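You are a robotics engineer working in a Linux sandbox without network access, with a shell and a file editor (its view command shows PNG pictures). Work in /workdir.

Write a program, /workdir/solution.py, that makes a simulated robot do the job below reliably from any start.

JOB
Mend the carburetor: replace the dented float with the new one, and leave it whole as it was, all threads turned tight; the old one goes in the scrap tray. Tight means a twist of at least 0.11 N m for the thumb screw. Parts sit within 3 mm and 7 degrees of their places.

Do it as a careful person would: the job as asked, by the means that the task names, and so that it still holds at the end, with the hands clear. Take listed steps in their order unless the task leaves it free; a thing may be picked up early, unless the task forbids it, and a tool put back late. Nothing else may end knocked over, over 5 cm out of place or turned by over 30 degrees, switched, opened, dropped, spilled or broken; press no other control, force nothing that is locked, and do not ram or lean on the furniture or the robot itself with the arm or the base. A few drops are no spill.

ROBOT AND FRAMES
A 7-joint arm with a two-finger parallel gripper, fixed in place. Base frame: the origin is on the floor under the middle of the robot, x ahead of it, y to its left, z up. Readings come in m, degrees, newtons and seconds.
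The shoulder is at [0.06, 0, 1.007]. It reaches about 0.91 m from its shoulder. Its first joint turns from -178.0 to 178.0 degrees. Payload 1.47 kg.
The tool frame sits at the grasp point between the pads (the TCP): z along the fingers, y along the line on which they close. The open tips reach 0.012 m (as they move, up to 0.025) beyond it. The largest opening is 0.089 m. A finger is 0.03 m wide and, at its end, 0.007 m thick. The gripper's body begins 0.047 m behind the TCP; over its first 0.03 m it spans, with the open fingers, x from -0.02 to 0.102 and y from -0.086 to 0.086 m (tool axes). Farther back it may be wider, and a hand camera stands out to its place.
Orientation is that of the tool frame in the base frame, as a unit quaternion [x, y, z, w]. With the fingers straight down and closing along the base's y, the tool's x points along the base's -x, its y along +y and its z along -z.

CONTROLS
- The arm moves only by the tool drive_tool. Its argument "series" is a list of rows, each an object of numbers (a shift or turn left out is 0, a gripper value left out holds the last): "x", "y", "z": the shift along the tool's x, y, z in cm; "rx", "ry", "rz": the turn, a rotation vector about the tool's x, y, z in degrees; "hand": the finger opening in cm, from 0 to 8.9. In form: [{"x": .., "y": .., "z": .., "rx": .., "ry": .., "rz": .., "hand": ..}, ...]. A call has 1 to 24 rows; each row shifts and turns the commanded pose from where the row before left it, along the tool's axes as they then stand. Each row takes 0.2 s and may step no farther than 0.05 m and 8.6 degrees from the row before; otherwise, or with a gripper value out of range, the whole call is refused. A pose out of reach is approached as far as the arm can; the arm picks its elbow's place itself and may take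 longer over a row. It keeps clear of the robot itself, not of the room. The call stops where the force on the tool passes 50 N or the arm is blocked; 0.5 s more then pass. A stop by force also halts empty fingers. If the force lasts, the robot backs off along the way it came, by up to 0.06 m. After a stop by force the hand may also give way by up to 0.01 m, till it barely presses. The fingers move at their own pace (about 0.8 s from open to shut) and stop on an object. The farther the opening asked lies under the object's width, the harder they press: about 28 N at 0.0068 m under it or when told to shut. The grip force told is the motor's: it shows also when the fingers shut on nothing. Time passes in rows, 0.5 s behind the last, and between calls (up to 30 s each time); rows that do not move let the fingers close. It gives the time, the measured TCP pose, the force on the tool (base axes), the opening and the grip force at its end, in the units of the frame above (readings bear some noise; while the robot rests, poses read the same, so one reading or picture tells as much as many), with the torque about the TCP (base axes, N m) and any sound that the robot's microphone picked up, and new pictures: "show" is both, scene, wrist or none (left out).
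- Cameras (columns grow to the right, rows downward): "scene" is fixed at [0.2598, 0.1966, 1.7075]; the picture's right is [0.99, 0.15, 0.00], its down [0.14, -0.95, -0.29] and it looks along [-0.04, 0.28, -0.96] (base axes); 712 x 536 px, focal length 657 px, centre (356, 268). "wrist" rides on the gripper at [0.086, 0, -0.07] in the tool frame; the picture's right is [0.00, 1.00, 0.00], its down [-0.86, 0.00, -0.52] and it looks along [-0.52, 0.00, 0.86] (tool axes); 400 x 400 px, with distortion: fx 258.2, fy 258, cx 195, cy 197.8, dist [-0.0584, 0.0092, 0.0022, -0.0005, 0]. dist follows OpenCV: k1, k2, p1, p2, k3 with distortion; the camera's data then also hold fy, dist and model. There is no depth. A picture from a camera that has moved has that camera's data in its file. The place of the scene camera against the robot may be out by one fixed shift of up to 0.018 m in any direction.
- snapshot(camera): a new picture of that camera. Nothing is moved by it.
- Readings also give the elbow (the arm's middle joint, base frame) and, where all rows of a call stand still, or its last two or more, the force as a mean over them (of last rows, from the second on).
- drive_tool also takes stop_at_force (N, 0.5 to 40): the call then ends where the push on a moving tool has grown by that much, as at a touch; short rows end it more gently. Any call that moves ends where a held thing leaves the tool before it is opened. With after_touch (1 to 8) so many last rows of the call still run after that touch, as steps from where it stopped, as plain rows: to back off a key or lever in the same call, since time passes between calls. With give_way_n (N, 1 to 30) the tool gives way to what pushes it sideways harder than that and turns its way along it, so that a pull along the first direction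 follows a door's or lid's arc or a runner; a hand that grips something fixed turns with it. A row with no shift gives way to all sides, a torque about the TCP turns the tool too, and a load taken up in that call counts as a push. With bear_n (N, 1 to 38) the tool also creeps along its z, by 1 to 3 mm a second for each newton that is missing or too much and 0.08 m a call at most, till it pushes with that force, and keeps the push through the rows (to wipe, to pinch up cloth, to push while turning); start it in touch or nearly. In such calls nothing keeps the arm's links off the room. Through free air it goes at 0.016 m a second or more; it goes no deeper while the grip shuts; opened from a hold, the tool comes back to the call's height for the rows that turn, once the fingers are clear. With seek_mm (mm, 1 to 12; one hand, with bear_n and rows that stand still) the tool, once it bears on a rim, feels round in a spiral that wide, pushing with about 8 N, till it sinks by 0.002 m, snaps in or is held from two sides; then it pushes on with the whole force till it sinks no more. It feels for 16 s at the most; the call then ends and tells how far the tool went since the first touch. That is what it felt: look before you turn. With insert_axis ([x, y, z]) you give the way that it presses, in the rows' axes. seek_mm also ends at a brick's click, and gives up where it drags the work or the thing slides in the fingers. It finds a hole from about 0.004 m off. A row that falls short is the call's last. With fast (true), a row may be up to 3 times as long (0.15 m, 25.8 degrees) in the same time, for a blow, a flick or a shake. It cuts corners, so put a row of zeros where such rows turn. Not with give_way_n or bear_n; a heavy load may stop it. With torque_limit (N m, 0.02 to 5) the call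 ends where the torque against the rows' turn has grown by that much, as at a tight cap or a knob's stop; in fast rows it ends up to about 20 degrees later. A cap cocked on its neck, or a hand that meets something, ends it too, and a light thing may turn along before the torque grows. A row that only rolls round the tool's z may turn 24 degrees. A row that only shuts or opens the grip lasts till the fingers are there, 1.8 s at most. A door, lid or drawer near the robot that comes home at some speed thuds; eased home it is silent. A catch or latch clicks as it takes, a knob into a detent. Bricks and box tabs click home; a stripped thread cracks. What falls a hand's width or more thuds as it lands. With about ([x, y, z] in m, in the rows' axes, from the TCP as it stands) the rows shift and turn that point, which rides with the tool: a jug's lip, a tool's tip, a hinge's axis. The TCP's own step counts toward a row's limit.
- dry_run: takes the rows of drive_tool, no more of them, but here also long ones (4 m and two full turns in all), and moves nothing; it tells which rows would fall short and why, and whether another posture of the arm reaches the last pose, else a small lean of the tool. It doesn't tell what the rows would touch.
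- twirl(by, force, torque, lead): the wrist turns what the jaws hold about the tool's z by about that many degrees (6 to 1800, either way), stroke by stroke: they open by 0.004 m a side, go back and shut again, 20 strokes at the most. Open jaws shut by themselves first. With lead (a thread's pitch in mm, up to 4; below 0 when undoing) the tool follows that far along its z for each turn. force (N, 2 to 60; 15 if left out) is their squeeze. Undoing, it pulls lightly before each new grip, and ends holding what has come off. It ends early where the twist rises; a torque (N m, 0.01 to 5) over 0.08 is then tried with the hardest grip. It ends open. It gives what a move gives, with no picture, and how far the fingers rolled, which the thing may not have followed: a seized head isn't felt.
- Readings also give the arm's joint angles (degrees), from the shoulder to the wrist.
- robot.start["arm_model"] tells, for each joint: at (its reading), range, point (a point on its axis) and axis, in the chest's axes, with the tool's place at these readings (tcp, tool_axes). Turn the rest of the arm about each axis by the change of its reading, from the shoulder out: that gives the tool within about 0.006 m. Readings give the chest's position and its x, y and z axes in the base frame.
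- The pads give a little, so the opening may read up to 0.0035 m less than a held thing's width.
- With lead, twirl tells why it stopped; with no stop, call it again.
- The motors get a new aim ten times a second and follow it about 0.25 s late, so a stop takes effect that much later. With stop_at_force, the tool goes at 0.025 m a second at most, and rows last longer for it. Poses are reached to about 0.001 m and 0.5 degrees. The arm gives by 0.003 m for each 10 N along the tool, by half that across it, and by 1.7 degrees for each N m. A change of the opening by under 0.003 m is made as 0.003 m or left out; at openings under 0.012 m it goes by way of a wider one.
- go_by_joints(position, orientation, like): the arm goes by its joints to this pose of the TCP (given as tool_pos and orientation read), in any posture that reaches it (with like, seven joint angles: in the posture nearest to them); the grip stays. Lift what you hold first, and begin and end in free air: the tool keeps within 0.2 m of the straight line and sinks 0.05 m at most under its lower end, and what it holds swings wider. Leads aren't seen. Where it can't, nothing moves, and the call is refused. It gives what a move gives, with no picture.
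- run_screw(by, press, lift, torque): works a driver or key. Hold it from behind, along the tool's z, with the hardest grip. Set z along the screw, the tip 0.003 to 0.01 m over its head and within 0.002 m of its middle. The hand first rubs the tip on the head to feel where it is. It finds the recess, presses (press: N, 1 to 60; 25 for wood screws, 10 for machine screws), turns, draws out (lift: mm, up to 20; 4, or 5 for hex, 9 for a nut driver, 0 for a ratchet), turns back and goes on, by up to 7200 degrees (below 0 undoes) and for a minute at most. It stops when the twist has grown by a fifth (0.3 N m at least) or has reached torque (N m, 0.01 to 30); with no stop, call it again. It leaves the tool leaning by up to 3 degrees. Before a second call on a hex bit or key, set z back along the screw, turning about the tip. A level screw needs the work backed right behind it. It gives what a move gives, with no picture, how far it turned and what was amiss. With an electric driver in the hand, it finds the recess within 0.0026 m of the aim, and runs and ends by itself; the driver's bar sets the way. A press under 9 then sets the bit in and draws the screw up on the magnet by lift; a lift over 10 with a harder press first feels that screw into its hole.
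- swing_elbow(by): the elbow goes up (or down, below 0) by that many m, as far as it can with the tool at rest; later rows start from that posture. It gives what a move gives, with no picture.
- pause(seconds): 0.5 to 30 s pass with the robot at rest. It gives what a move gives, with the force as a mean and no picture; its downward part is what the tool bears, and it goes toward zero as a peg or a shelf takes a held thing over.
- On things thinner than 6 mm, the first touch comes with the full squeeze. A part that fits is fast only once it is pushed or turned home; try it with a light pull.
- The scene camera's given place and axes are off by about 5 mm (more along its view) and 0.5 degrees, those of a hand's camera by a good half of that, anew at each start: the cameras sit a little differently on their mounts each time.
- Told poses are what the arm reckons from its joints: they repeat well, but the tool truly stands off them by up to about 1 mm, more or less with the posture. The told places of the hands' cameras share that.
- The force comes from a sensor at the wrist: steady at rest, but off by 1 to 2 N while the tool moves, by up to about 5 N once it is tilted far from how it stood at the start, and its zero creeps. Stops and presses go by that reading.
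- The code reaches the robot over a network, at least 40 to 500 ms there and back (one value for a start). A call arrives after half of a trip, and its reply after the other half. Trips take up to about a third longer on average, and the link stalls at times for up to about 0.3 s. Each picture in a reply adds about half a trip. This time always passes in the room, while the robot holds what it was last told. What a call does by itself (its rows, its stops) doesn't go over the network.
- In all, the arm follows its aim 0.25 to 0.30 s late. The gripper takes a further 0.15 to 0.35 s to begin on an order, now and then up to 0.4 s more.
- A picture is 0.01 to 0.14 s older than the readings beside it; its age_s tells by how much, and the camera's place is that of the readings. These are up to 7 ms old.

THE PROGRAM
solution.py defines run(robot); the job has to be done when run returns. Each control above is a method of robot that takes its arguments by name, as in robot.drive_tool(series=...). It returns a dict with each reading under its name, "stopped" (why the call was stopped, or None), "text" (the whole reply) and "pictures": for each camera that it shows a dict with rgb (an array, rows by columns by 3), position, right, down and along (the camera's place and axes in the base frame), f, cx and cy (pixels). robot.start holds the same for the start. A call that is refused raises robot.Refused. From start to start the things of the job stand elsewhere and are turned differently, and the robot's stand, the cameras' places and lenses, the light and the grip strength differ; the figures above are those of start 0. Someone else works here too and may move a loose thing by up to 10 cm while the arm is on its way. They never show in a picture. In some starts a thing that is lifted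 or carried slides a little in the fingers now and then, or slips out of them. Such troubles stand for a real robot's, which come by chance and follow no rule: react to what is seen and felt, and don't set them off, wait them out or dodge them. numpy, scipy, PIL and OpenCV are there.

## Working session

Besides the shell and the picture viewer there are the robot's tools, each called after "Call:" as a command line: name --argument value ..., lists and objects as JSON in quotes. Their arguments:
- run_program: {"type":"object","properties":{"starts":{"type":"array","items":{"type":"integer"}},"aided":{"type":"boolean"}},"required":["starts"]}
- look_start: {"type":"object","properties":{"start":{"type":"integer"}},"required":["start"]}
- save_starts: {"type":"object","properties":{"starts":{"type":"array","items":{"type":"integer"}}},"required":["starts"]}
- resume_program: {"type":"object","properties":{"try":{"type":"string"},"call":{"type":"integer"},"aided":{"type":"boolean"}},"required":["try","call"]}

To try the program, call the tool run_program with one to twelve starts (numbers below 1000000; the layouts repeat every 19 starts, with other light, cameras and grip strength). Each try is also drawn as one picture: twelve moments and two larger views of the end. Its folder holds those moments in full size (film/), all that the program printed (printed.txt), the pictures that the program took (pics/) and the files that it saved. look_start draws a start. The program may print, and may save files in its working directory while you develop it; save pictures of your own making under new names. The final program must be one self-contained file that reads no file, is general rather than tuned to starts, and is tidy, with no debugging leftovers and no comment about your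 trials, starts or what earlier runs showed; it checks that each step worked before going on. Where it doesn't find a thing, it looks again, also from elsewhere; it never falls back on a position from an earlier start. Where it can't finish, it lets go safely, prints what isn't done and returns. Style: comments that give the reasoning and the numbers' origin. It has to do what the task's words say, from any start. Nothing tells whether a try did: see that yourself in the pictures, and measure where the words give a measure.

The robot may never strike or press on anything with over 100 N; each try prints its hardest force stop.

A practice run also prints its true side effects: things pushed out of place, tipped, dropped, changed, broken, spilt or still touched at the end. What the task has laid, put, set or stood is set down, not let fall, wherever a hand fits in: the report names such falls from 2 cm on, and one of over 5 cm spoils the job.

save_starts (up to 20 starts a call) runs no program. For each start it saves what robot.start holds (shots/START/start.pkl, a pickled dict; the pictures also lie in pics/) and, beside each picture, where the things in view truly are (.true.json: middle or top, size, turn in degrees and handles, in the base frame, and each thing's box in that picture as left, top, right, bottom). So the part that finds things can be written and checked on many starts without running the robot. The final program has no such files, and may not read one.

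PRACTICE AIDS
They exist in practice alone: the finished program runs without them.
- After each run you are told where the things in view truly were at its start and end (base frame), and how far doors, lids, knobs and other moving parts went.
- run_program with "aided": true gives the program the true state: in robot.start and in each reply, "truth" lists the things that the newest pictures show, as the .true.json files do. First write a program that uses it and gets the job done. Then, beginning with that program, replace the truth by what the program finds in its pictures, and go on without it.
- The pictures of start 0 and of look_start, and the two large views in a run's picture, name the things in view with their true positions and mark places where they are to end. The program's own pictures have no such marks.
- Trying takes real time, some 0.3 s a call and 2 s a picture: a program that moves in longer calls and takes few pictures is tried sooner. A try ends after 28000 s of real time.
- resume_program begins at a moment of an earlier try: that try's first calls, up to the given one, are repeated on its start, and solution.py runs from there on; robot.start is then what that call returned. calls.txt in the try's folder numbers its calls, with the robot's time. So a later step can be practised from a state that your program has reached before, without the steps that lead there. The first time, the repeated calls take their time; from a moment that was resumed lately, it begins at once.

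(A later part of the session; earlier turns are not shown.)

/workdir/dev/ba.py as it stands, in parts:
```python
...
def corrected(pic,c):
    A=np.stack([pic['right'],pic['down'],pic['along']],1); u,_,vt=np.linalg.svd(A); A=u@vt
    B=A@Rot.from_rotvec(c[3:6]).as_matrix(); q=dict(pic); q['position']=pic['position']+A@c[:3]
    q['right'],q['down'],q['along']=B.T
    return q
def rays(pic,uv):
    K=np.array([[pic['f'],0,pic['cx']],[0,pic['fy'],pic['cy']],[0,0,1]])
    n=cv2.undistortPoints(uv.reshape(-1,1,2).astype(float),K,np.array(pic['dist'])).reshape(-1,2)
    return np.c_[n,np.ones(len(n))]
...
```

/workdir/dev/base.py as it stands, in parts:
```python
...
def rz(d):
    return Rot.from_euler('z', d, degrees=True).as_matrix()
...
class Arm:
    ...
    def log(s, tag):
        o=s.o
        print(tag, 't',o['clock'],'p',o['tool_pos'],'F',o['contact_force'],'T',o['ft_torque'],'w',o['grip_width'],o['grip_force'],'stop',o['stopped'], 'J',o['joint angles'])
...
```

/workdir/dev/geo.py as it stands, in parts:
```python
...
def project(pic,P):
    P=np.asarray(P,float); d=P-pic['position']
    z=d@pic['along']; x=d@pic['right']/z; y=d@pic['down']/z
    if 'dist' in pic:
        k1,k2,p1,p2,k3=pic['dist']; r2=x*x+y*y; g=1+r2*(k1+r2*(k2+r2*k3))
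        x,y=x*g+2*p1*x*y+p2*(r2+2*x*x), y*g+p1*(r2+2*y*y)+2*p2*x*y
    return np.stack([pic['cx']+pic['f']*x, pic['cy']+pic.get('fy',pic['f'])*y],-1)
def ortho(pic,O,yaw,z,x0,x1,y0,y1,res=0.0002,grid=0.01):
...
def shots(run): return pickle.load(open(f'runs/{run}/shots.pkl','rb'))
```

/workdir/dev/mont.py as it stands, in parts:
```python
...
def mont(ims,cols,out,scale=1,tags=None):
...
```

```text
l4 70.5 [0.512, 0.246, 0.75] [0.0063 0.0005 0.0209] -120.0 1 w 0.042
left 77.0 [0.512, 0.246, 0.73] [ 0.0069 -0.0004  0.1699] -120.0 0 w 0.06
above 78.1 [0.512, 0.246, 0.73] [0.0062 0.001  0.22  ] -120.0 0 w 0.06
low 79.6 [0.512, 0.246, 0.73] [ 0.0073 -0.0001  0.07  ] -120.0 0 w 0.06
grip 83.5 [0.511, 0.245, 0.731] [0.0075 0.0004 0.0175] -120.0 0 w 0.042
l1 84.3 [0.512, 0.246, 0.763] [ 0.0079 -0.0003  0.0174] -120.0 0 w 0.042
l2 86.0 [0.512, 0.246, 0.912] [0.0082 0.0005 0.0182] -120.0 0 w 0.042
l3 87.3 [0.482, 0.145, 0.912] [0.0075 0.0004 0.0181] -120.0 0 w 0.042
l4 90.0 [0.512, 0.246, 0.751] [0.0073 0.0002 0.0185] -120.0 0 w 0.042
left 96.7 [0.512, 0.245, 0.73] [ 0.0085 -0.0006  0.1692] -120.0 0 w 0.06

start 29: the program ran to its end; ended at 92 s after 58 calls; force stops 0; side effects: none; picture: runs/009_start29/film.png
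truly, at the start (base frame, m): new float middle [0.464, 0.067, 0.73], turned 44.0 degrees; air horn middle [0.466, 0.23, 0.854], turned -90.0 degrees; thumb screw middle [0.426, 0.28, 0.843], turned -90.0 degrees; thumb screw middle [0.426, 0.18, 0.843], turned -90.0 degrees; scrap top [0.506, 0.454, 0.724], turned -95.0 degrees
truly, at the end (base frame, m): new float middle [0.4, 0.108, 0.73], turned 43.0 degrees; air horn middle [0.466, 0.23, 0.854], turned -90.0 degrees; thumb screw middle [0.426, 0.28, 0.843], turned -90.0 degrees; thumb screw middle [0.426, 0.18, 0.843], turned -90.0 degrees; scrap top [0.506, 0.454, 0.724], turned -95.0 degrees; screw block middle [0.56, 0.06, 0.729], turned -90.0 degrees; coil lead middle [0.492, -0.174, 0.816]; lead boot middle [0.368, -0.145, 0.729], turned -91.0 degrees; lead boot middle [0.334, -0.211, 0.729], turned 0.0 degrees; scrap tray middle [0.506, 0.454, 0.734], turned -95.0 degrees; leaflet middle [0.745, 0.367, 0.853], turned -83.0 degrees
posture t 5.1 p [0.4262, 0.2299, 1.1297] F [0.2, 0.0, -0.1] T [-0.01, 0.03, -0.01] w 0.0889 0.1 stop None J [34.2, -7.6, -1.8, 98.4, -0.4, 89.4, 32.6]
settle [-0.3  0.7  0.5] [-0.1146  0.      0.1146] [0.5423 0.2408 1.0692] [-0.5177 -0.0016 -0.8556] [ 0.0865 -0.0004 -0.0687]
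settle [-0.5  0.4  0.4] [-0.1146  0.      0.1146] [0.5423 0.2407 1.0692] [-0.5177 -0.0014 -0.8556] [ 0.0867 -0.0006 -0.0688]
settle [ 0.9 -0.6  0.3] [ 0.4584 -0.1146  0.2292] [0.5438 0.2396 1.069 ] [-0.5203  0.0054 -0.854 ] [ 0.0867 -0.0014 -0.0689]
seen 52.1 [0.464, 0.067, 0.73] [-0.1143  0.1631  0.3334] 44.0 0 w 0.0889
first [0.464, 0.067, 0.73] 44.0
above 55.1 [0.464, 0.067, 0.73] [-0.0083 -0.0004  0.2203] 44.0 0 w 0.0601
low 57.6 [0.464, 0.067, 0.73] [-0.0074 -0.0007  0.0694] 44.0 0 w 0.0601
grip 62.8 [0.464, 0.067, 0.731] [-0.0073  0.0001  0.0184] 44.0 0 w 0.0421
l1 64.7 [0.463, 0.067, 0.76] [-0.0073  0.0003  0.0195] 44.0 0 w 0.0421
l2 67.5 [0.464, 0.066, 0.912] [-0.007   0.0003  0.0189] 44.0 0 w 0.0421
l3 69.8 [0.434, -0.032, 0.911] [-0.0077 -0.0008  0.0187] 44.0 0 w 0.0421
l4 74.1 [0.464, 0.066, 0.752] [-0.0076  0.0004  0.0184] 44.0 0 w 0.0421
left 83.2 [0.464, 0.066, 0.73] [-0.0078 -0.0001  0.1704] 44.0 0 w 0.0601
above 85.3 [0.464, 0.066, 0.73] [-0.0072  0.0002  0.2195] 44.0 0 w 0.0601
low 87.8 [0.4, 0.108, 0.73] [-0.0822  0.0163  0.0697] 43.0 0 w 0.0601
MOVED
above 90.6 [0.4, 0.108, 0.73] [-0.0087  0.0004  0.2201] 43.0 0 w 0.0601
near carb

start 32: the program ran to its end; ended at 132 s after 92 calls; force stops 0; side effects: none; picture: runs/009_start32/film.png
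truly, at the start (base frame, m): new float middle [0.481, 0.166, 0.73], turned -80.0 degrees; air horn middle [0.379, 0.351, 0.854], turned -45.0 degrees; thumb screw middle [0.315, 0.358, 0.843], turned -45.0 degrees; thumb screw middle [0.386, 0.287, 0.843], turned -45.0 degrees; scrap top [0.317, 0.52, 0.724], turned -57.0 degrees; lead boot middle [0.723, 0.03, 0.865], turned -45.0 degrees
truly, at the end (base frame, m): new float middle [0.48, 0.171, 0.73], turned -80.0 degrees; air horn middle [0.379, 0.351, 0.854], turned -45.0 degrees; thumb screw middle [0.315, 0.358, 0.843], turned -45.0 degrees; thumb screw middle [0.386, 0.287, 0.843], turned -45.0 degrees; scrap top [0.317, 0.52, 0.724], turned -57.0 degrees; screw block middle [0.566, 0.297, 0.729], turned -45.0 degrees; coil lead middle [0.683, 0.083, 0.816]; lead boot middle [0.575, 0.016, 0.729], turned -46.0 degrees; lead boot middle [0.723, 0.03, 0.865], turned -45.0 degrees; scrap tray middle [0.317, 0.52, 0.734], turned -57.0 degrees
posture t 4.9 p [0.3508, 0.3227, 1.1295] F [-0.2, 0.2, 0.2] T [-0.04, -0.04, 0.01] w 0.0887 0.0 stop None J [49.8, -7.3, -1.6, 98.3, -0.2, 89.0, 3.3]
settle [0.6 0.1 0.1] [0.3176 0.1316 0.3332] [0.4378 0.4069 1.0695] [-0.369  -0.3582 -0.8577] [ 0.0866  0.0003 -0.0699]
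settle [ 0.4 -0.   0.1] [0.2738 0.2374 0.3332] [0.4377 0.4069 1.0695] [-0.369  -0.3581 -0.8577] [ 0.0869  0.0004 -0.0697]
settle [0.2 0.2 0.1] [-0.4052  0.0802 -0.0282] [0.4369 0.4083 1.0693] [-0.3594 -0.3697 -0.8568] [ 0.0871  0.0005 -0.0698]
seen 48.3 [0.481, 0.166, 0.73] [-0.1633  0.2037  0.3086] -80.0 0 w 0.0887
first [0.481, 0.166, 0.73] -80.0
above 51.0 [0.481, 0.166, 0.73] [0.0072 0.0005 0.2196] -80.0 0 w 0.0598
low 53.2 [0.481, 0.166, 0.73] [0.0073 0.0006 0.0706] -80.0 0 w 0.0598
grip 58.3 [0.48, 0.167, 0.731] [ 0.0074 -0.0012  0.0175] -80.0 0 w 0.0422
l1 60.0 [0.482, 0.167, 0.762] [ 0.0082 -0.0008  0.0177] -80.0 0 w 0.0422
l2 62.4 [0.481, 0.167, 0.913] [ 0.0081 -0.0013  0.0179] -80.0 0 w 0.0422
l3 64.5 [0.452, 0.067, 0.911] [ 0.008  -0.0012  0.0181] -80.0 0 w 0.0422
l4 68.7 [0.48, 0.166, 0.752] [ 0.0075 -0.0013  0.0175] -80.0 0 w 0.0422
left 76.9 [0.481, 0.168, 0.73] [ 0.0077 -0.0008  0.1697] -80.0 0 w 0.0598
above 78.7 [0.481, 0.168, 0.73] [0.0076 0.0008 0.22  ] -80.0 0 w 0.0598
low 80.9 [0.481, 0.168, 0.73] [0.0073 0.     0.0705] -80.0 0 w 0.0598
grip 85.9 [0.48, 0.169, 0.731] [ 0.007  -0.0013  0.0174] -80.0 0 w 0.0422
l1 87.7 [0.481, 0.169, 0.762] [ 0.0071 -0.0012  0.0183] -80.0 0 w 0.0422
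l2 90.1 [0.48, 0.169, 0.911] [ 0.0072 -0.0013  0.0183] -80.0 0 w 0.0422
l3 92.1 [0.451, 0.07, 0.913] [ 0.0077 -0.0011  0.0176] -80.0 0 w 0.0422
l4 96.0 [0.48, 0.168, 0.752] [ 0.0069 -0.0018  0.0182] -80.0 0 w 0.0422
left 104.3 [0.48, 0.17, 0.73] [ 0.0076 -0.0012  0.1698] -80.0 0 w 0.0598
above 106.1 [0.48, 0.17, 0.73] [0.0074 0.0014 0.2208] -80.0 0 w 0.0598
low 108.5 [0.48, 0.17, 0.73] [ 0.0076 -0.0008  0.0696] -80.0 0 w 0.0598
grip 113.4 [0.48, 0.171, 0.731] [ 0.0082 -0.0013  0.0175] -80.0 0 w 0.0422
l1 115.0 [0.48, 0.171, 0.762] [ 0.0085 -0.0011  0.0179] -80.0 0 w 0.0422
l2 117.3 [0.48, 0.171, 0.912] [ 0.0086 -0.0009  0.0174] -80.0 0 w 0.0422
l3 119.4 [0.452, 0.072, 0.913] [ 0.009  -0.0011  0.0171] -80.0 0 w 0.0422
l4 123.3 [0.481, 0.171, 0.752] [ 0.0074 -0.0018  0.0178] -80.0 0 w 0.0422
left 131.6 [0.48, 0.171, 0.73] [ 0.0098 -0.0017  0.1694] -80.0 0 w 0.0598

start 33: the program ran to its end; ended at 115 s after 92 calls; force stops 0; side effects: none; picture: runs/009_start33/film.png
truly, at the start (base frame, m): new float middle [0.225, 0.429, 0.73], turned 41.0 degrees; air horn middle [0.379, 0.351, 0.854], turned -45.0 degrees; thumb screw middle [0.315, 0.358, 0.843], turned -45.0 degrees; thumb screw middle [0.386, 0.287, 0.843], turned -45.0 degrees; scrap top [0.257, 0.574, 0.724], turned -72.0 degrees; scrap tray middle [0.257, 0.574, 0.734], turned -72.0 degrees
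truly, at the end (base frame, m): new float middle [0.225, 0.429, 0.73], turned 41.0 degrees; air horn middle [0.379, 0.351, 0.854], turned -45.0 degrees; thumb screw middle [0.315, 0.358, 0.843], turned -45.0 degrees; thumb screw middle [0.386, 0.287, 0.843], turned -45.0 degrees; scrap top [0.257, 0.574, 0.724], turned -72.0 degrees; scrap tray middle [0.257, 0.574, 0.734], turned -72.0 degrees; leaflet middle [0.541, 0.594, 0.853], turned -38.0 degrees; screw block middle [0.566, 0.297, 0.729], turned -45.0 degrees
posture t 3.8 p [0.3511, 0.3225, 1.1297] F [-0.1, -0.1, -0.1] T [-0.01, 0.0, 0.0] w 0.0888 0.1 stop None J [47.9, -7.5, 0.0, 98.4, 0.2, 88.9, 2.9]
settle [ 0.1 -0.2  0.6] [ 0.1935 -0.1678 -0.0282] [0.4354 0.4089 1.0686] [-0.3699 -0.3658 -0.8541] [ 0.0862 -0.0012 -0.0686]
settle [ 0.  -0.3  0.3] [ 0.1497 -0.062  -0.0282] [0.4353 0.4088 1.0688] [-0.3695 -0.3652 -0.8545] [ 0.0863 -0.0011 -0.069 ]
settle [-0.2 -0.1  0.3] [-0.2555  0.0182 -0.0282] [0.4347 0.4091 1.069 ] [-0.3633 -0.3695 -0.8552] [ 0.0862 -0.001  -0.0691]
seen 41.8 [0.225, 0.429, 0.73] [-0.1593 -0.165   0.31  ] 41.0 0 w 0.0888
first [0.225, 0.429, 0.73] 41.0
above 45.3 [0.225, 0.429, 0.73] [ 0.0057 -0.0011  0.2207] 41.0 0 w 0.0599
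low 47.1 [0.225, 0.429, 0.73] [ 0.0075 -0.0005  0.0703] 41.0 0 w 0.0599
grip 51.3 [0.226, 0.429, 0.731] [0.0075 0.0006 0.0174] 41.0 0 w 0.0422
l1 52.5 [0.224, 0.43, 0.763] [0.0081 0.0009 0.0171] 41.0 0 w 0.0422
l2 54.3 [0.225, 0.429, 0.913] [0.0077 0.0002 0.0173] 41.0 0 w 0.0422
l3 55.9 [0.195, 0.33, 0.912] [0.008  0.0002 0.0176] 41.0 0 w 0.0422
l4 59.3 [0.225, 0.43, 0.752] [0.0076 0.0001 0.0183] 41.0 0 w 0.0422
left 66.9 [0.225, 0.429, 0.73] [ 0.006  -0.0001  0.1699] 41.0 0 w 0.0599
above 68.3 [0.225, 0.429, 0.73] [ 0.0089 -0.0002  0.2206] 41.0 0 w 0.0599
low 70.1 [0.225, 0.429, 0.73] [ 0.0065 -0.0008  0.0694] 41.0 0 w 0.0599
grip 74.3 [0.225, 0.429, 0.731] [ 0.0084 -0.0001  0.0185] 41.0 0 w 0.0422
l1 75.5 [0.224, 0.43, 0.761] [0.0085 0.0007 0.0192] 41.0 0 w 0.0422
l2 77.3 [0.225, 0.429, 0.911] [0.0083 0.0003 0.0185] 41.0 0 w 0.0422
l3 78.9 [0.195, 0.33, 0.911] [0.0086 0.0004 0.0187] 41.0 0 w 0.0422
l4 83.0 [0.224, 0.429, 0.752] [0.0082 0.     0.0187] 41.0 0 w 0.0422
left 91.1 [0.224, 0.429, 0.73] [ 0.0092 -0.0009  0.169 ] 41.0 0 w 0.0599
above 92.5 [0.224, 0.429, 0.73] [0.0063 0.0001 0.2203] 41.0 0 w 0.0599
low 94.3 [0.224, 0.429, 0.73] [ 0.0073 -0.0004  0.0699] 41.0 0 w 0.0599
grip 98.5 [0.224, 0.429, 0.731] [0.0073 0.0004 0.0177] 41.0 0 w 0.0422
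l1 99.7 [0.224, 0.429, 0.761] [0.0077 0.0005 0.0187] 41.0 0 w 0.0422
l2 101.5 [0.224, 0.431, 0.913] [0.0084 0.0003 0.0176] 41.0 0 w 0.0422
l3 103.2 [0.194, 0.329, 0.911] [0.0072 0.0004 0.0183] 41.0 0 w 0.0422
l4 107.4 [0.224, 0.428, 0.751] [ 0.0073 -0.0001  0.0184] 41.0 0 w 0.0422
left 114.8 [0.225, 0.429, 0.73] [0.0062 0.0006 0.1706] 41.0 0 w 0.0599

start 34: the program ran to its end; ended at 122 s after 92 calls; force stops 0; side effects: none; picture: runs/009_start34/film.png
truly, at the start (base frame, m): new float middle [0.318, -0.27, 0.73], turned 92.0 degrees; air horn middle [0.466, -0.12, 0.854], turned -90.0 degrees; thumb screw middle [0.426, -0.07, 0.843], turned -90.0 degrees; thumb screw middle [0.426, -0.17, 0.843], turned -90.0 degrees; scrap top [0.517, 0.057, 0.724], turned -82.0 degrees
truly, at the end (base frame, m): new float middle [0.318, -0.272, 0.73], turned 93.0 degrees; air horn middle [0.466, -0.12, 0.854], turned -90.0 degrees; thumb screw middle [0.426, -0.07, 0.843], turned -90.0 degrees; thumb screw middle [0.426, -0.17, 0.843], turned -90.0 degrees; scrap top [0.517, 0.057, 0.724], turned -82.0 degrees; screw block middle [0.56, -0.29, 0.729], turned -90.0 degrees; coil lead middle [0.492, -0.524, 0.816]; lead boot middle [0.334, -0.561, 0.729], turned 0.0 degrees; lead boot middle [0.4, -0.561, 0.729], turned 0.0 degrees; lead boot middle [0.482, -0.59, 0.865], turned -90.0 degrees; lead boot middle [0.301, -0.616, 0.729], turned 0.0 degrees; lead boot middle [0.367, -0.616, 0.729], turned 0.0 degrees; scrap tray middle [0.517, 0.057, 0.734], turned -82.0 degrees
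posture t 4.8 p [0.4261, -0.1196, 1.1301] F [0.2, 0.1, 0.2] T [-0.02, 0.03, -0.01] w 0.0888 0.0 stop None J [-16.3, -16.7, -1.4, 107.2, -0.6, 89.5, -17.5]
settle [ 0.7 -0.1  0. ] [ 0.1146 -0.1146  0.1146] [ 0.5433 -0.1106  1.0688] [-0.5181  0.0024 -0.8553] [ 0.0862  0.0005 -0.0692]
settle [ 0.4  0.  -0.4] [ 0.1146 -0.1146 -0.    ] [ 0.5431 -0.1109  1.0688] [-0.5179  0.0027 -0.8554] [ 0.0863  0.0011 -0.0696]
settle [ 0.1 -1.   0.9] [ 0.1146 -0.1146 -0.    ] [ 0.5426 -0.1119  1.0698] [-0.518   0.0032 -0.8554] [ 0.0861  0.0011 -0.0693]
seen 44.5 [0.318, -0.27, 0.73] [-0.2462  0.149   0.2708] 92.0 0 w 0.0888
first [0.318, -0.27, 0.73] 92.0
above 47.1 [0.318, -0.27, 0.73] [-0.0083 -0.0012  0.2207] 92.0 0 w 0.0599
low 49.3 [0.318, -0.27, 0.73] [-0.0067  0.0002  0.0698] 92.0 0 w 0.0599
grip 54.0 [0.318, -0.27, 0.731] [-0.0078  0.0004  0.0182] 93.0 0 w 0.0421
l1 55.4 [0.317, -0.271, 0.761] [-0.008   0.001   0.0188] 93.0 0 w 0.0421
l2 57.4 [0.317, -0.271, 0.912] [-0.0083  0.001   0.0185] 93.0 0 w 0.0421
l3 59.4 [0.287, -0.371, 0.911] [-0.0078  0.0003  0.0182] 93.0 0 w 0.0421
l4 63.3 [0.317, -0.271, 0.751] [-0.0078  0.0002  0.0183] 93.0 0 w 0.0421
left 70.9 [0.318, -0.272, 0.73] [-0.0063  0.0014  0.1702] 93.0 0 w 0.0599
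above 72.6 [0.318, -0.272, 0.73] [-0.0075 -0.0011  0.22  ] 93.0 0 w 0.0599
low 74.6 [0.318, -0.272, 0.73] [-0.0081  0.0005  0.0699] 93.0 0 w 0.0599
grip 79.3 [0.318, -0.272, 0.731] [-0.0071 -0.0004  0.0177] 93.0 0 w 0.0421
l1 80.7 [0.318, -0.271, 0.762] [-0.0072  0.0001  0.0183] 93.0 0 w 0.0421
l2 82.8 [0.319, -0.273, 0.911] [-0.0069  0.0002  0.0184] 93.0 0 w 0.0421
l3 84.5 [0.288, -0.372, 0.912] [-0.0077 -0.0003  0.0176] 93.0 0 w 0.0421
l4 88.2 [0.318, -0.272, 0.751] [-0.0072  0.0004  0.0182] 93.0 0 w 0.0421
left 95.8 [0.318, -0.272, 0.73] [-0.0068 -0.0004  0.1694] 93.0 0 w 0.0599
above 97.5 [0.318, -0.272, 0.73] [-0.0084 -0.0002  0.2201] 93.0 0 w 0.0599
low 99.6 [0.318, -0.272, 0.73] [-0.0071  0.0014  0.0705] 93.0 0 w 0.0599
grip 104.2 [0.318, -0.273, 0.731] [-0.0078  0.0003  0.0175] 93.0 0 w 0.0421
l1 105.8 [0.318, -0.272, 0.762] [-0.007   0.0002  0.0184] 93.0 0 w 0.0421
l2 107.7 [0.318, -0.272, 0.912] [-0.0073  0.0002  0.018 ] 93.0 0 w 0.0421
l3 109.8 [0.288, -0.372, 0.912] [-0.0074 -0.0004  0.0178] 93.0 0 w 0.0421
l4 113.3 [0.318, -0.272, 0.752] [-0.0072  0.0006  0.018 ] 93.0 0 w 0.0421
left 121.2 [0.318, -0.272, 0.73] [-0.007   0.0006  0.1693] 93.0 0 w 0.0599

start 35: the program ran to its end; ended at 97 s after 92 calls; force stops 0; side effects: none; picture: runs/009_start35/film.png
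truly, at the start (base frame, m): new float middle [0.428, -0.059, 0.73], turned 38.0 degrees; air horn middle [0.466, 0.08, 0.854], turned -90.0 degrees; thumb screw middle [0.426, 0.13, 0.843], turned -90.0 degrees; thumb screw middle [0.426, 0.03, 0.843], turned -90.0 degrees; scrap top [0.523, 0.29, 0.724], turned -63.0 degrees; scrap tray middle [0.523, 0.29, 0.734], turned -63.0 degrees; light switch rocker middle [0.05, 0.485, 1.243], turned to 7.0 degrees (shut -7.0, open 7.0)
truly, at the end (base frame, m): new float middle [0.43, -0.06, 0.73], turned 37.0 degrees; air horn middle [0.466, 0.08, 0.854], turned -90.0 degrees; thumb screw middle [0.426, 0.03, 0.843], turned -90.0 degrees; screw block middle [0.56, -0.09, 0.729], turned -90.0 degrees; coil lead middle [0.492, -0.324, 0.816]; lead boot middle [0.368, -0.295, 0.729], turned -91.0 degrees; lead boot middle [0.482, -0.39, 0.865], turned -90.0 degrees; lead boot middle [0.4, -0.361, 0.729], turned 0.0 degrees; lead boot middle [0.334, -0.361, 0.729], turned 0.0 degrees; lead boot middle [0.367, -0.416, 0.729], turned 0.0 degrees; scrap tray middle [0.523, 0.29, 0.734], turned -63.0 degrees; lead boot middle [0.301, -0.416, 0.729], turned 0.0 degrees; leaflet middle [0.8, 0.144, 0.853], turned -97.0 degrees
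truly, parts that move: light switch rocker turns from -7 (shut) to 7 (open) degrees: 7 at the start, 7 to 7 on the way, 7 at the end
posture t 4.5 p [0.4254, 0.0797, 1.1301] F [-0.1, 0.0, 0.2] T [-0.01, -0.01, -0.01] w 0.0888 0.1 stop None J [12.5, -19.0, -0.2, 109.3, 0.0, 89.4, 12.2]
settle [ 0.3 -0.1 -1. ] [ 0.2292 -0.3438 -0.    ] [0.542  0.0894 1.0698] [-0.5194  0.0035 -0.8545] [ 0.0851 -0.0001 -0.0702]
settle [ 0.1 -0.2 -0.9] [ 0.2292 -0.2292  0.1146] [0.5418 0.0891 1.0697] [-0.5194  0.004  -0.8545] [ 0.0852 -0.     -0.0698]
settle [0.  0.1 0.2] [-0.1146  0.2292  0.1146] [0.5413 0.0899 1.0711] [-0.514  -0.0007 -0.8577] [ 0.0854 -0.0001 -0.0695]
seen 36.6 [0.428, -0.059, 0.73] [-0.1436  0.1376  0.3187] 38.0 0 w 0.0888
first [0.428, -0.059, 0.73] 38.0
above 38.9 [0.428, -0.059, 0.73] [-0.0074  0.0003  0.2208] 38.0 0 w 0.0601
low 40.4 [0.428, -0.059, 0.73] [-0.0074  0.0009  0.0702] 38.0 0 w 0.0601
grip 44.0 [0.427, -0.06, 0.731] [-0.0073  0.0008  0.018 ] 38.0 0 w 0.042
l1 44.9 [0.427, -0.059, 0.761] [-0.0071  0.0008  0.0189] 38.0 0 w 0.042
l2 46.5 [0.428, -0.06, 0.912] [-0.0065  0.0002  0.0183] 38.0 0 w 0.042
l3 47.8 [0.398, -0.16, 0.911] [-0.0067  0.0009  0.018 ] 38.0 0 w 0.042
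l4 50.7 [0.428, -0.061, 0.751] [-0.0068  0.0005  0.0186] 38.0 0 w 0.042
left 57.6 [0.429, -0.06, 0.73] [-0.0055 -0.0019  0.1699] 38.0 0 w 0.0601
above 58.7 [0.429, -0.06, 0.73] [-0.0073  0.0012  0.2202] 38.0 0 w 0.0601
low 60.2 [0.429, -0.06, 0.73] [-0.008  -0.0005  0.0704] 38.0 0 w 0.0601
grip 64.0 [0.429, -0.06, 0.731] [-0.0073  0.0002  0.0181] 37.0 0 w 0.042
l1 64.9 [0.429, -0.059, 0.761] [-0.0076 -0.0001  0.0188] 37.0 0 w 0.042
l2 66.4 [0.429, -0.06, 0.912] [-0.0072 -0.0004  0.018 ] 37.0 0 w 0.042
l3 67.7 [0.399, -0.16, 0.912] [-0.0079  0.0002  0.0182] 37.0 0 w 0.042
l4 70.5 [0.429, -0.06, 0.751] [-0.0082  0.0001  0.019 ] 37.0 0 w 0.042
left 77.4 [0.43, -0.06, 0.73] [-0.0069 -0.0005  0.1697] 37.0 0 w 0.0601
above 78.5 [0.43, -0.06, 0.73] [-0.0084  0.0015  0.22  ] 37.0 0 w 0.0601
low 80.0 [0.43, -0.06, 0.73] [-0.007  -0.0007  0.0705] 37.0 0 w 0.0601
grip 83.9 [0.43, -0.06, 0.731] [-0.008  -0.0002  0.0177] 37.0 0 w 0.042
l1 84.8 [0.429, -0.06, 0.762] [-0.0075  0.0005  0.0177] 37.0 0 w 0.042
l2 86.2 [0.431, -0.06, 0.912] [-0.0073 -0.0003  0.0179] 37.0 0 w 0.042
l3 87.5 [0.4, -0.16, 0.913] [-0.0078  0.0003  0.0177] 37.0 0 w 0.042
l4 90.2 [0.429, -0.06, 0.752] [-0.008   0.0001  0.0179] 37.0 0 w 0.042
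left 97.2 [0.43, -0.06, 0.73] [-0.0085  0.0005  0.1703] 37.0 0 w 0.0601
```

```bash
cd /workdir
cat > dev/caltest.py <<'EOF'
import sys; sys.path.insert(0,'dev')
from ba import *
import time
np.set_printoptions(precision=2,suppress=True,linewidth=200)
def cal(S):
    sift=cv2.SIFT_create(contrastThreshold=0.01,enable_precise_upscale=True)
    F=[]
    for s in S:
        g=cv2.cvtColor(s['pic']['rgb'],cv2.COLOR_RGB2GRAY)
        m=np.full(g.shape,255,np.uint8); m[235:,:110]=0; m[235:,290:]=0
        k,d=sift.detectAndCompute(g,m); F.append((rays(s['pic'],np.array([p.pt for p in k])),d))
    A=np.array([np.stack([s['pic'][k] for k in('right','down','along')],1) for s in S]); P=np.array([s['pic']['position'] for s in S])
    M=[]
    for i,j in itertools.combinations(range(len(S)),2):
        if np.linalg.norm(P[i]-P[j])<0.02: continue
        for m,n in cv2.BFMatcher().knnMatch(F[i][1],F[j][1],k=2):
            if m.distance<0.75*n.distance: M.append((i,j,*F[i][0][m.queryIdx],*F[j][0][m.trainIdx]))
    M=np.array(M)
    def res(c,M,pts=False):
        i=M[:,0].astype(int);j=M[:,1].astype(int);Rc=Rot.from_rotvec(c[3:6]).as_matrix()
        a=np.einsum('nij,nj->ni',A[i],(M[:,2:5])@Rc.T);b=np.einsum('nij,nj->ni',A[j],(M[:,5:8])@Rc.T)
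        a/=np.linalg.norm(a,axis=1)[:,None];b/=np.linalg.norm(b,axis=1)[:,None]
        p=P[i]+A[i]@c[:3];q=P[j]+A[j]@c[:3];d=q-p;ab=(a*b).sum(1)
        s=((d*a).sum(1)-ab*(d*b).sum(1))/(1-ab*ab);t=(ab*(d*a).sum(1)-(d*b).sum(1))/(1-ab*ab)
        if pts: return (p+a*s[:,None]+q+b*t[:,None])/2,s,t,ab
        n=np.cross(a,b);n/=np.linalg.norm(n,axis=1)[:,None]
        return (d*n).sum(1)/np.hypot(s,t)*258
    X,s,t,ab=res(np.zeros(6),M,True); M=M[(s>0.05)&(t>0.05)&(s<0.5)&(ab<0.995)&(abs(res(np.zeros(6),M))<15)]
    c=np.zeros(6)
    for fs in (2,0.7,0.4): o=least_squares(res,c,args=(M,),loss='cauchy',f_scale=fs,x_scale=0.001); c=o.x
    r=res(c,M);X=res(c,M,True)[0][abs(r)<0.7]; z=X[:,2]
    return c,len(M),np.median(abs(r)),np.median(z[abs(z-0.72)<0.008])
if __name__=='__main__':
  for st in (19,20,22,23,24,25,26,29,32,33,34,35):
    S=shots(f'009_start{st}'); t=time.time()
    c,n,r,z=cal([s for s in S if s['tag'] in('cal','survey')]); t=time.time()-t
    c2,n2,r2,z2=cal([s for s in S if s['tag'] in('cal','survey','seen','above','low','left')][:20])
    print(st,c[:3]*1000,np.degrees(c[3:]),n,'%.2f %.4f %.1fs'%(r,z,t),'| diff',(c-c2)[:3]*1000,np.degrees((c-c2)[3:]),n2,'%.4f'%z2)
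    np.save(f'dev/c{st}.npy',c2)
EOF
python3 dev/caltest.py
```

```text
19 [-0.58  0.68  1.68] [0.29 0.09 0.04] 3074 0.18 0.7202 1.0s | diff [-0.14 -0.32 -0.48] [-0.06  0.01  0.08] 7477 0.7201
20 [-0.02  0.22 -0.77] [0.13 0.29 0.22] 1303 0.38 0.7202 0.9s | diff [ 0.48 -0.14  0.2 ] [-0.05 -0.11  0.17] 2644 0.7195
22 [-0.21 -1.06 -7.56] [-0.04 -0.09  0.14] 2417 0.19 0.7199 0.9s | diff [-0.1   0.15  0.31] [ 0.03  0.04 -0.18] 6127 0.7203
23 [ 0.41  1.52 -1.52] [-0.15  0.16 -0.01] 1330 0.31 0.7199 1.1s | diff [-0.27 -0.27  0.39] [-0.02  0.06 -0.19] 3623 0.7198
24 [ 1.77 -2.35 -1.08] [ 0.   -0.07 -0.11] 2756 0.20 0.7194 1.0s | diff [-0.04  0.18  0.41] [ 0.04  0.01 -0.05] 7467 0.7195
25 [ 1.02 -2.78  4.55] [-0.14  0.36 -0.36] 3006 0.18 0.7194 1.0s | diff [-0.08 -0.03  0.11] [ 0.    0.02 -0.13] 8321 0.7196
26 [ 0.94 -1.43 -1.98] [-0.19  0.06  0.01] 3036 0.18 0.7190 0.9s | diff [-0.08  0.44 -0.04] [ 0.08 -0.    0.06] 8870 0.7193
29 [ 1.79  5.2  -2.33] [-0.14 -0.11  0.18] 1794 0.19 0.7193 0.7s | diff [ 0.12  0.25 -0.64] [ 0.04 -0.03  0.06] 4547 0.7196
32 [ 0.96 -0.05 -1.55] [-0.38 -0.13  0.1 ] 1498 0.29 0.7192 1.0s | diff [ 0.12  0.36 -0.97] [ 0.05 -0.04  0.08] 3745 0.7194
33 [0.4  3.65 2.2 ] [-0.07  0.    0.05] 2743 0.24 0.7188 0.9s | diff [ 0.13 -0.06  0.4 ] [ 0.02 -0.04  0.11] 6653 0.7193
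34 [-0.41 -0.05 -0.74] [0.05 0.12 0.01] 2337 0.23 0.7196 1.0s | diff [ 0.05  0.46 -0.07] [ 0.05 -0.   -0.03] 5343 0.7193
35 [-0.02 -0.48 -0.46] [-0.04 -0.47  0.62] 2590 0.20 0.7195 0.7s | diff [ 0.33 -0.    0.06] [ 0.02 -0.09  0.22] 7571 0.7193
```

```bash
cd /workdir; cat > dev/col.py <<'EOF'
import sys; sys.path.insert(0,'dev')
from ba import *; from mont import mont
import json
np.set_printoptions(precision=2,suppress=True,linewidth=220)
ims=[]
for st in (19,20,22,23,24,25,26,29,32,33,34,35):
    S=shots(f'009_start{st}'); c=np.load(f'dev/c{st}.npy')
    s=S[0]; pic=corrected(s['pic'],c); T=s['truth']; T=T['things'] if isinstance(T,dict) else T
    g=lambda n:[t for t in T if t['name']==n][0]
    h=g('air horn'); W=lambda x,y,z: np.array(h['centre'][:2]+[0])+rz(h['yaw'])@[x,y,z]
    L=np.log(cv2.GaussianBlur(pic['rgb'].astype(np.float32),(0,0),0.8)+4)
    F=np.stack([L[...,0]-L[...,1],L[...,1]-L[...,2],L[...,1]],-1)
    at=lambda P: F[tuple(np.clip(np.round(project(pic,P)[::-1]).astype(int),0,399))]
    wood=np.median([at(W(x,y,.72)) for x in np.arange(-.25,.25,.02) for y in (-.13,-.11,.13)],0)
    f=g('new float')
    print(st,'wood',wood,'lid',at(W(0.033,-0.02,.841))-wood,'screw',at(W(.05,-.04,.86))-wood,'float',at(np.array(f['centre'])+rz(f['yaw'])@[0,-.007,.01])-wood,'tray',at(g('scrap')['top'])-wood,'block',at(W(.17,.094,.738))-wood)
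    if st in (20,23,32,29): ims+= [S[0]['pic']['rgb'],S[1]['pic']['rgb'],[s for s in S if s['tag']=='l1'][0]['pic']['rgb']]
mont(ims,6,'v/m.png',0.8)
EOF
python3 dev/col.py
```

```text
19 wood [0.29 0.44 4.75] lid [-0.12  0.12  0.29] screw [ 1.15 -0.06 -0.68] float [0.01 0.7  0.5 ] tray [0.06 1.13 0.11] block [0.   0.05 0.24]
20 wood [0.26 0.43 4.43] lid [-0.1   0.09  0.36] screw [ 1.18 -0.07 -0.61] float [0.06 0.75 0.32] tray [0.08 1.37 0.02] block [0.03 0.04 0.25]
22 wood [0.22 0.39 4.57] lid [-0.12  0.09  0.35] screw [ 1.13 -0.1  -0.59] float [0.03 0.7  0.47] tray [ 0.09  1.22 -0.01] block [0.02 0.04 0.25]
23 wood [0.2  0.42 4.55] lid [-0.11  0.11  0.35] screw [ 1.17 -0.12 -0.6 ] float [-0.06  0.41  0.87] tray [0.07 1.38 0.14] block [0.03 0.06 0.27]
24 wood [0.18 0.37 4.73] lid [-0.11  0.09  0.3 ] screw [ 1.14 -0.11 -0.66] float [0.04 0.69 0.37] tray [0.07 1.1  0.  ] block [0.02 0.07 0.23]
25 wood [0.24 0.37 4.92] lid [-0.12  0.1   0.31] screw [ 1.02 -0.11 -0.63] float [-0.24 -0.37  0.64] tray [ 0.07  1.17 -0.01] block [0.   0.04 0.25]
26 wood [0.22 0.43 4.62] lid [-0.12  0.1   0.36] screw [ 1.15 -0.08 -0.64] float [-0.04  0.51  0.65] tray [0.05 1.1  0.17] block [0.   0.04 0.26]
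29 wood [0.24 0.44 4.27] lid [-0.11  0.1   0.32] screw [ 1.22 -0.06 -0.72] float [0.04 0.71 0.61] tray [0.06 1.3  0.21] block [0.02 0.04 0.31]
32 wood [0.29 0.5  4.5 ] lid [-0.13  0.09  0.34] screw [ 1.14 -0.09 -0.62] float [-0.1   0.38  0.8 ] tray [0.07 1.45 0.05] block [0.02 0.07 0.23]
33 wood [0.28 0.46 4.76] lid [-0.13  0.11  0.32] screw [ 1.13 -0.07 -0.67] float [ 0.09  0.97 -0.04] tray [0.07 1.39 0.02] block [0.01 0.04 0.21]
34 wood [0.25 0.43 4.52] lid [-0.12  0.11  0.38] screw [ 1.12 -0.13 -0.58] float [-0.24 -0.41  0.85] tray [0.06 1.09 0.06] block [0.01 0.04 0.25]
35 wood [0.22 0.43 4.5 ] lid [-0.12  0.11  0.33] screw [ 1.16 -0.07 -0.66] float [-0.18  0.16  0.94] tray [0.08 1.23 0.05] block [0.01 0.04 0.25]
```

View /workdir/v/m.png

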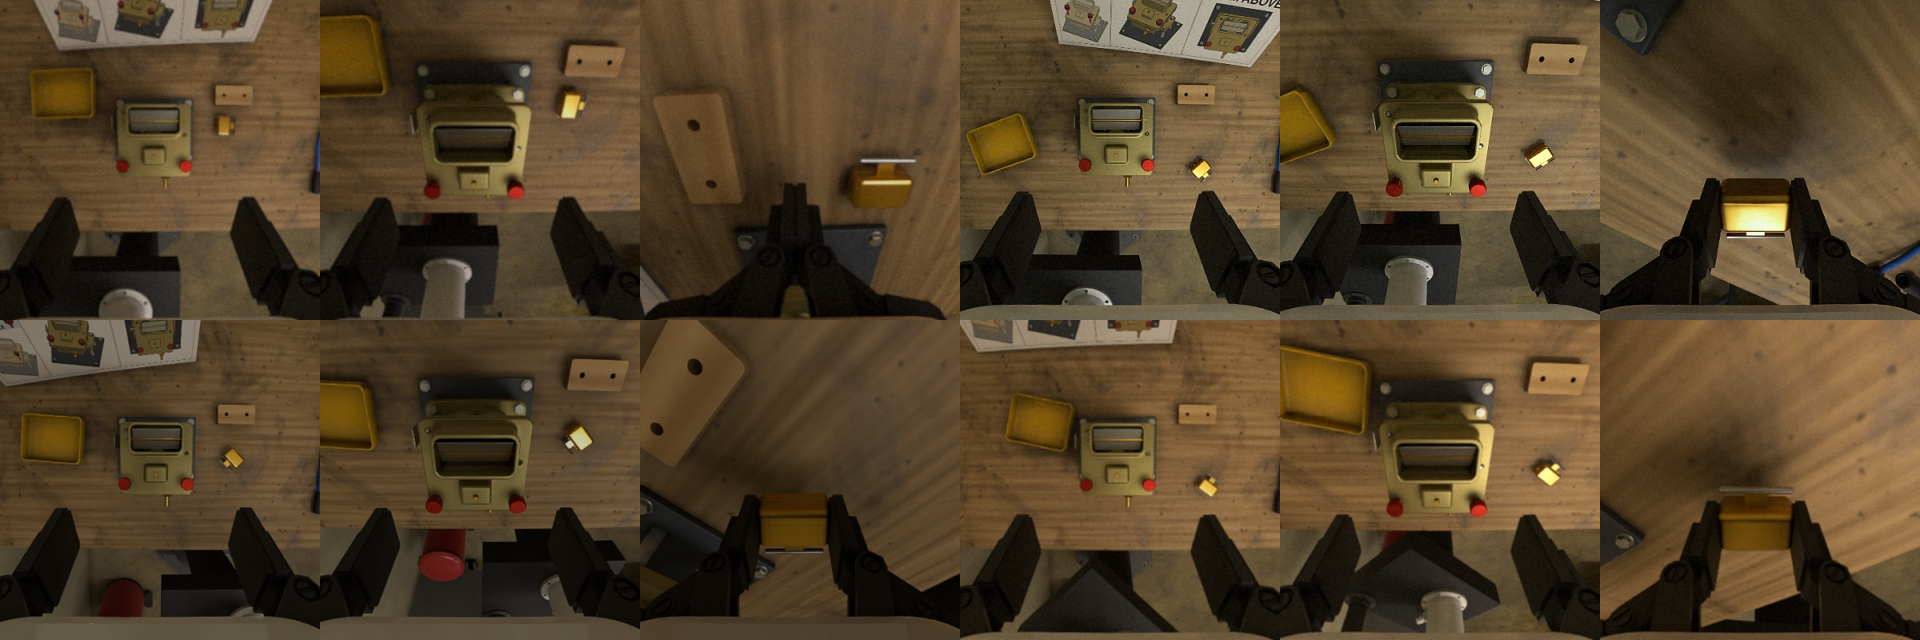

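```bash
cd /workdir; python3 -c "
import sys; sys.path.insert(0,'dev')
from ba import *; from mont import mont
c=np.load('dev/c1.npy'); O=(0.496,-0.225)
S2=shots('002_start1');S4=shots('004_start1');S7=shots('007_start1');S8=shots('008_start1')
B=(-.03,.03,-.03,.03);r=.00016
o=lambda s,z,c=c,O=O,y=178: ortho(corrected(s['pic'],c),O,y,z,*B,r,grid=0.005)
A=[o(s,z) for z in (.7305,.738) for s in (S2[5],S2[6],S4[3],S4[11])]
T=['%s %s'%(s,z) for z in (.7305,.738) for s in range(4)]
crop=lambda s,x,y,w: cv2.resize(np.clip(255*(s['pic']['rgb'][y:y+w,x:x+w]/255.)**.7,0,255).astype(np.uint8),(375,375),interpolation=cv2.INTER_CUBIC)
S33=shots('009_start32'); 
A+=[crop(S4[10],150,185,100),crop([s for s in S33 if s['tag']=='l1'][0],140,190,120),crop([s for s in S33 if s['tag']=='low'][0],150,120,100),crop(S8[8],230,100,140)]
mont(A,4,'v/m.png',1,T+['']*4)
"
```

```text
(no output)
```

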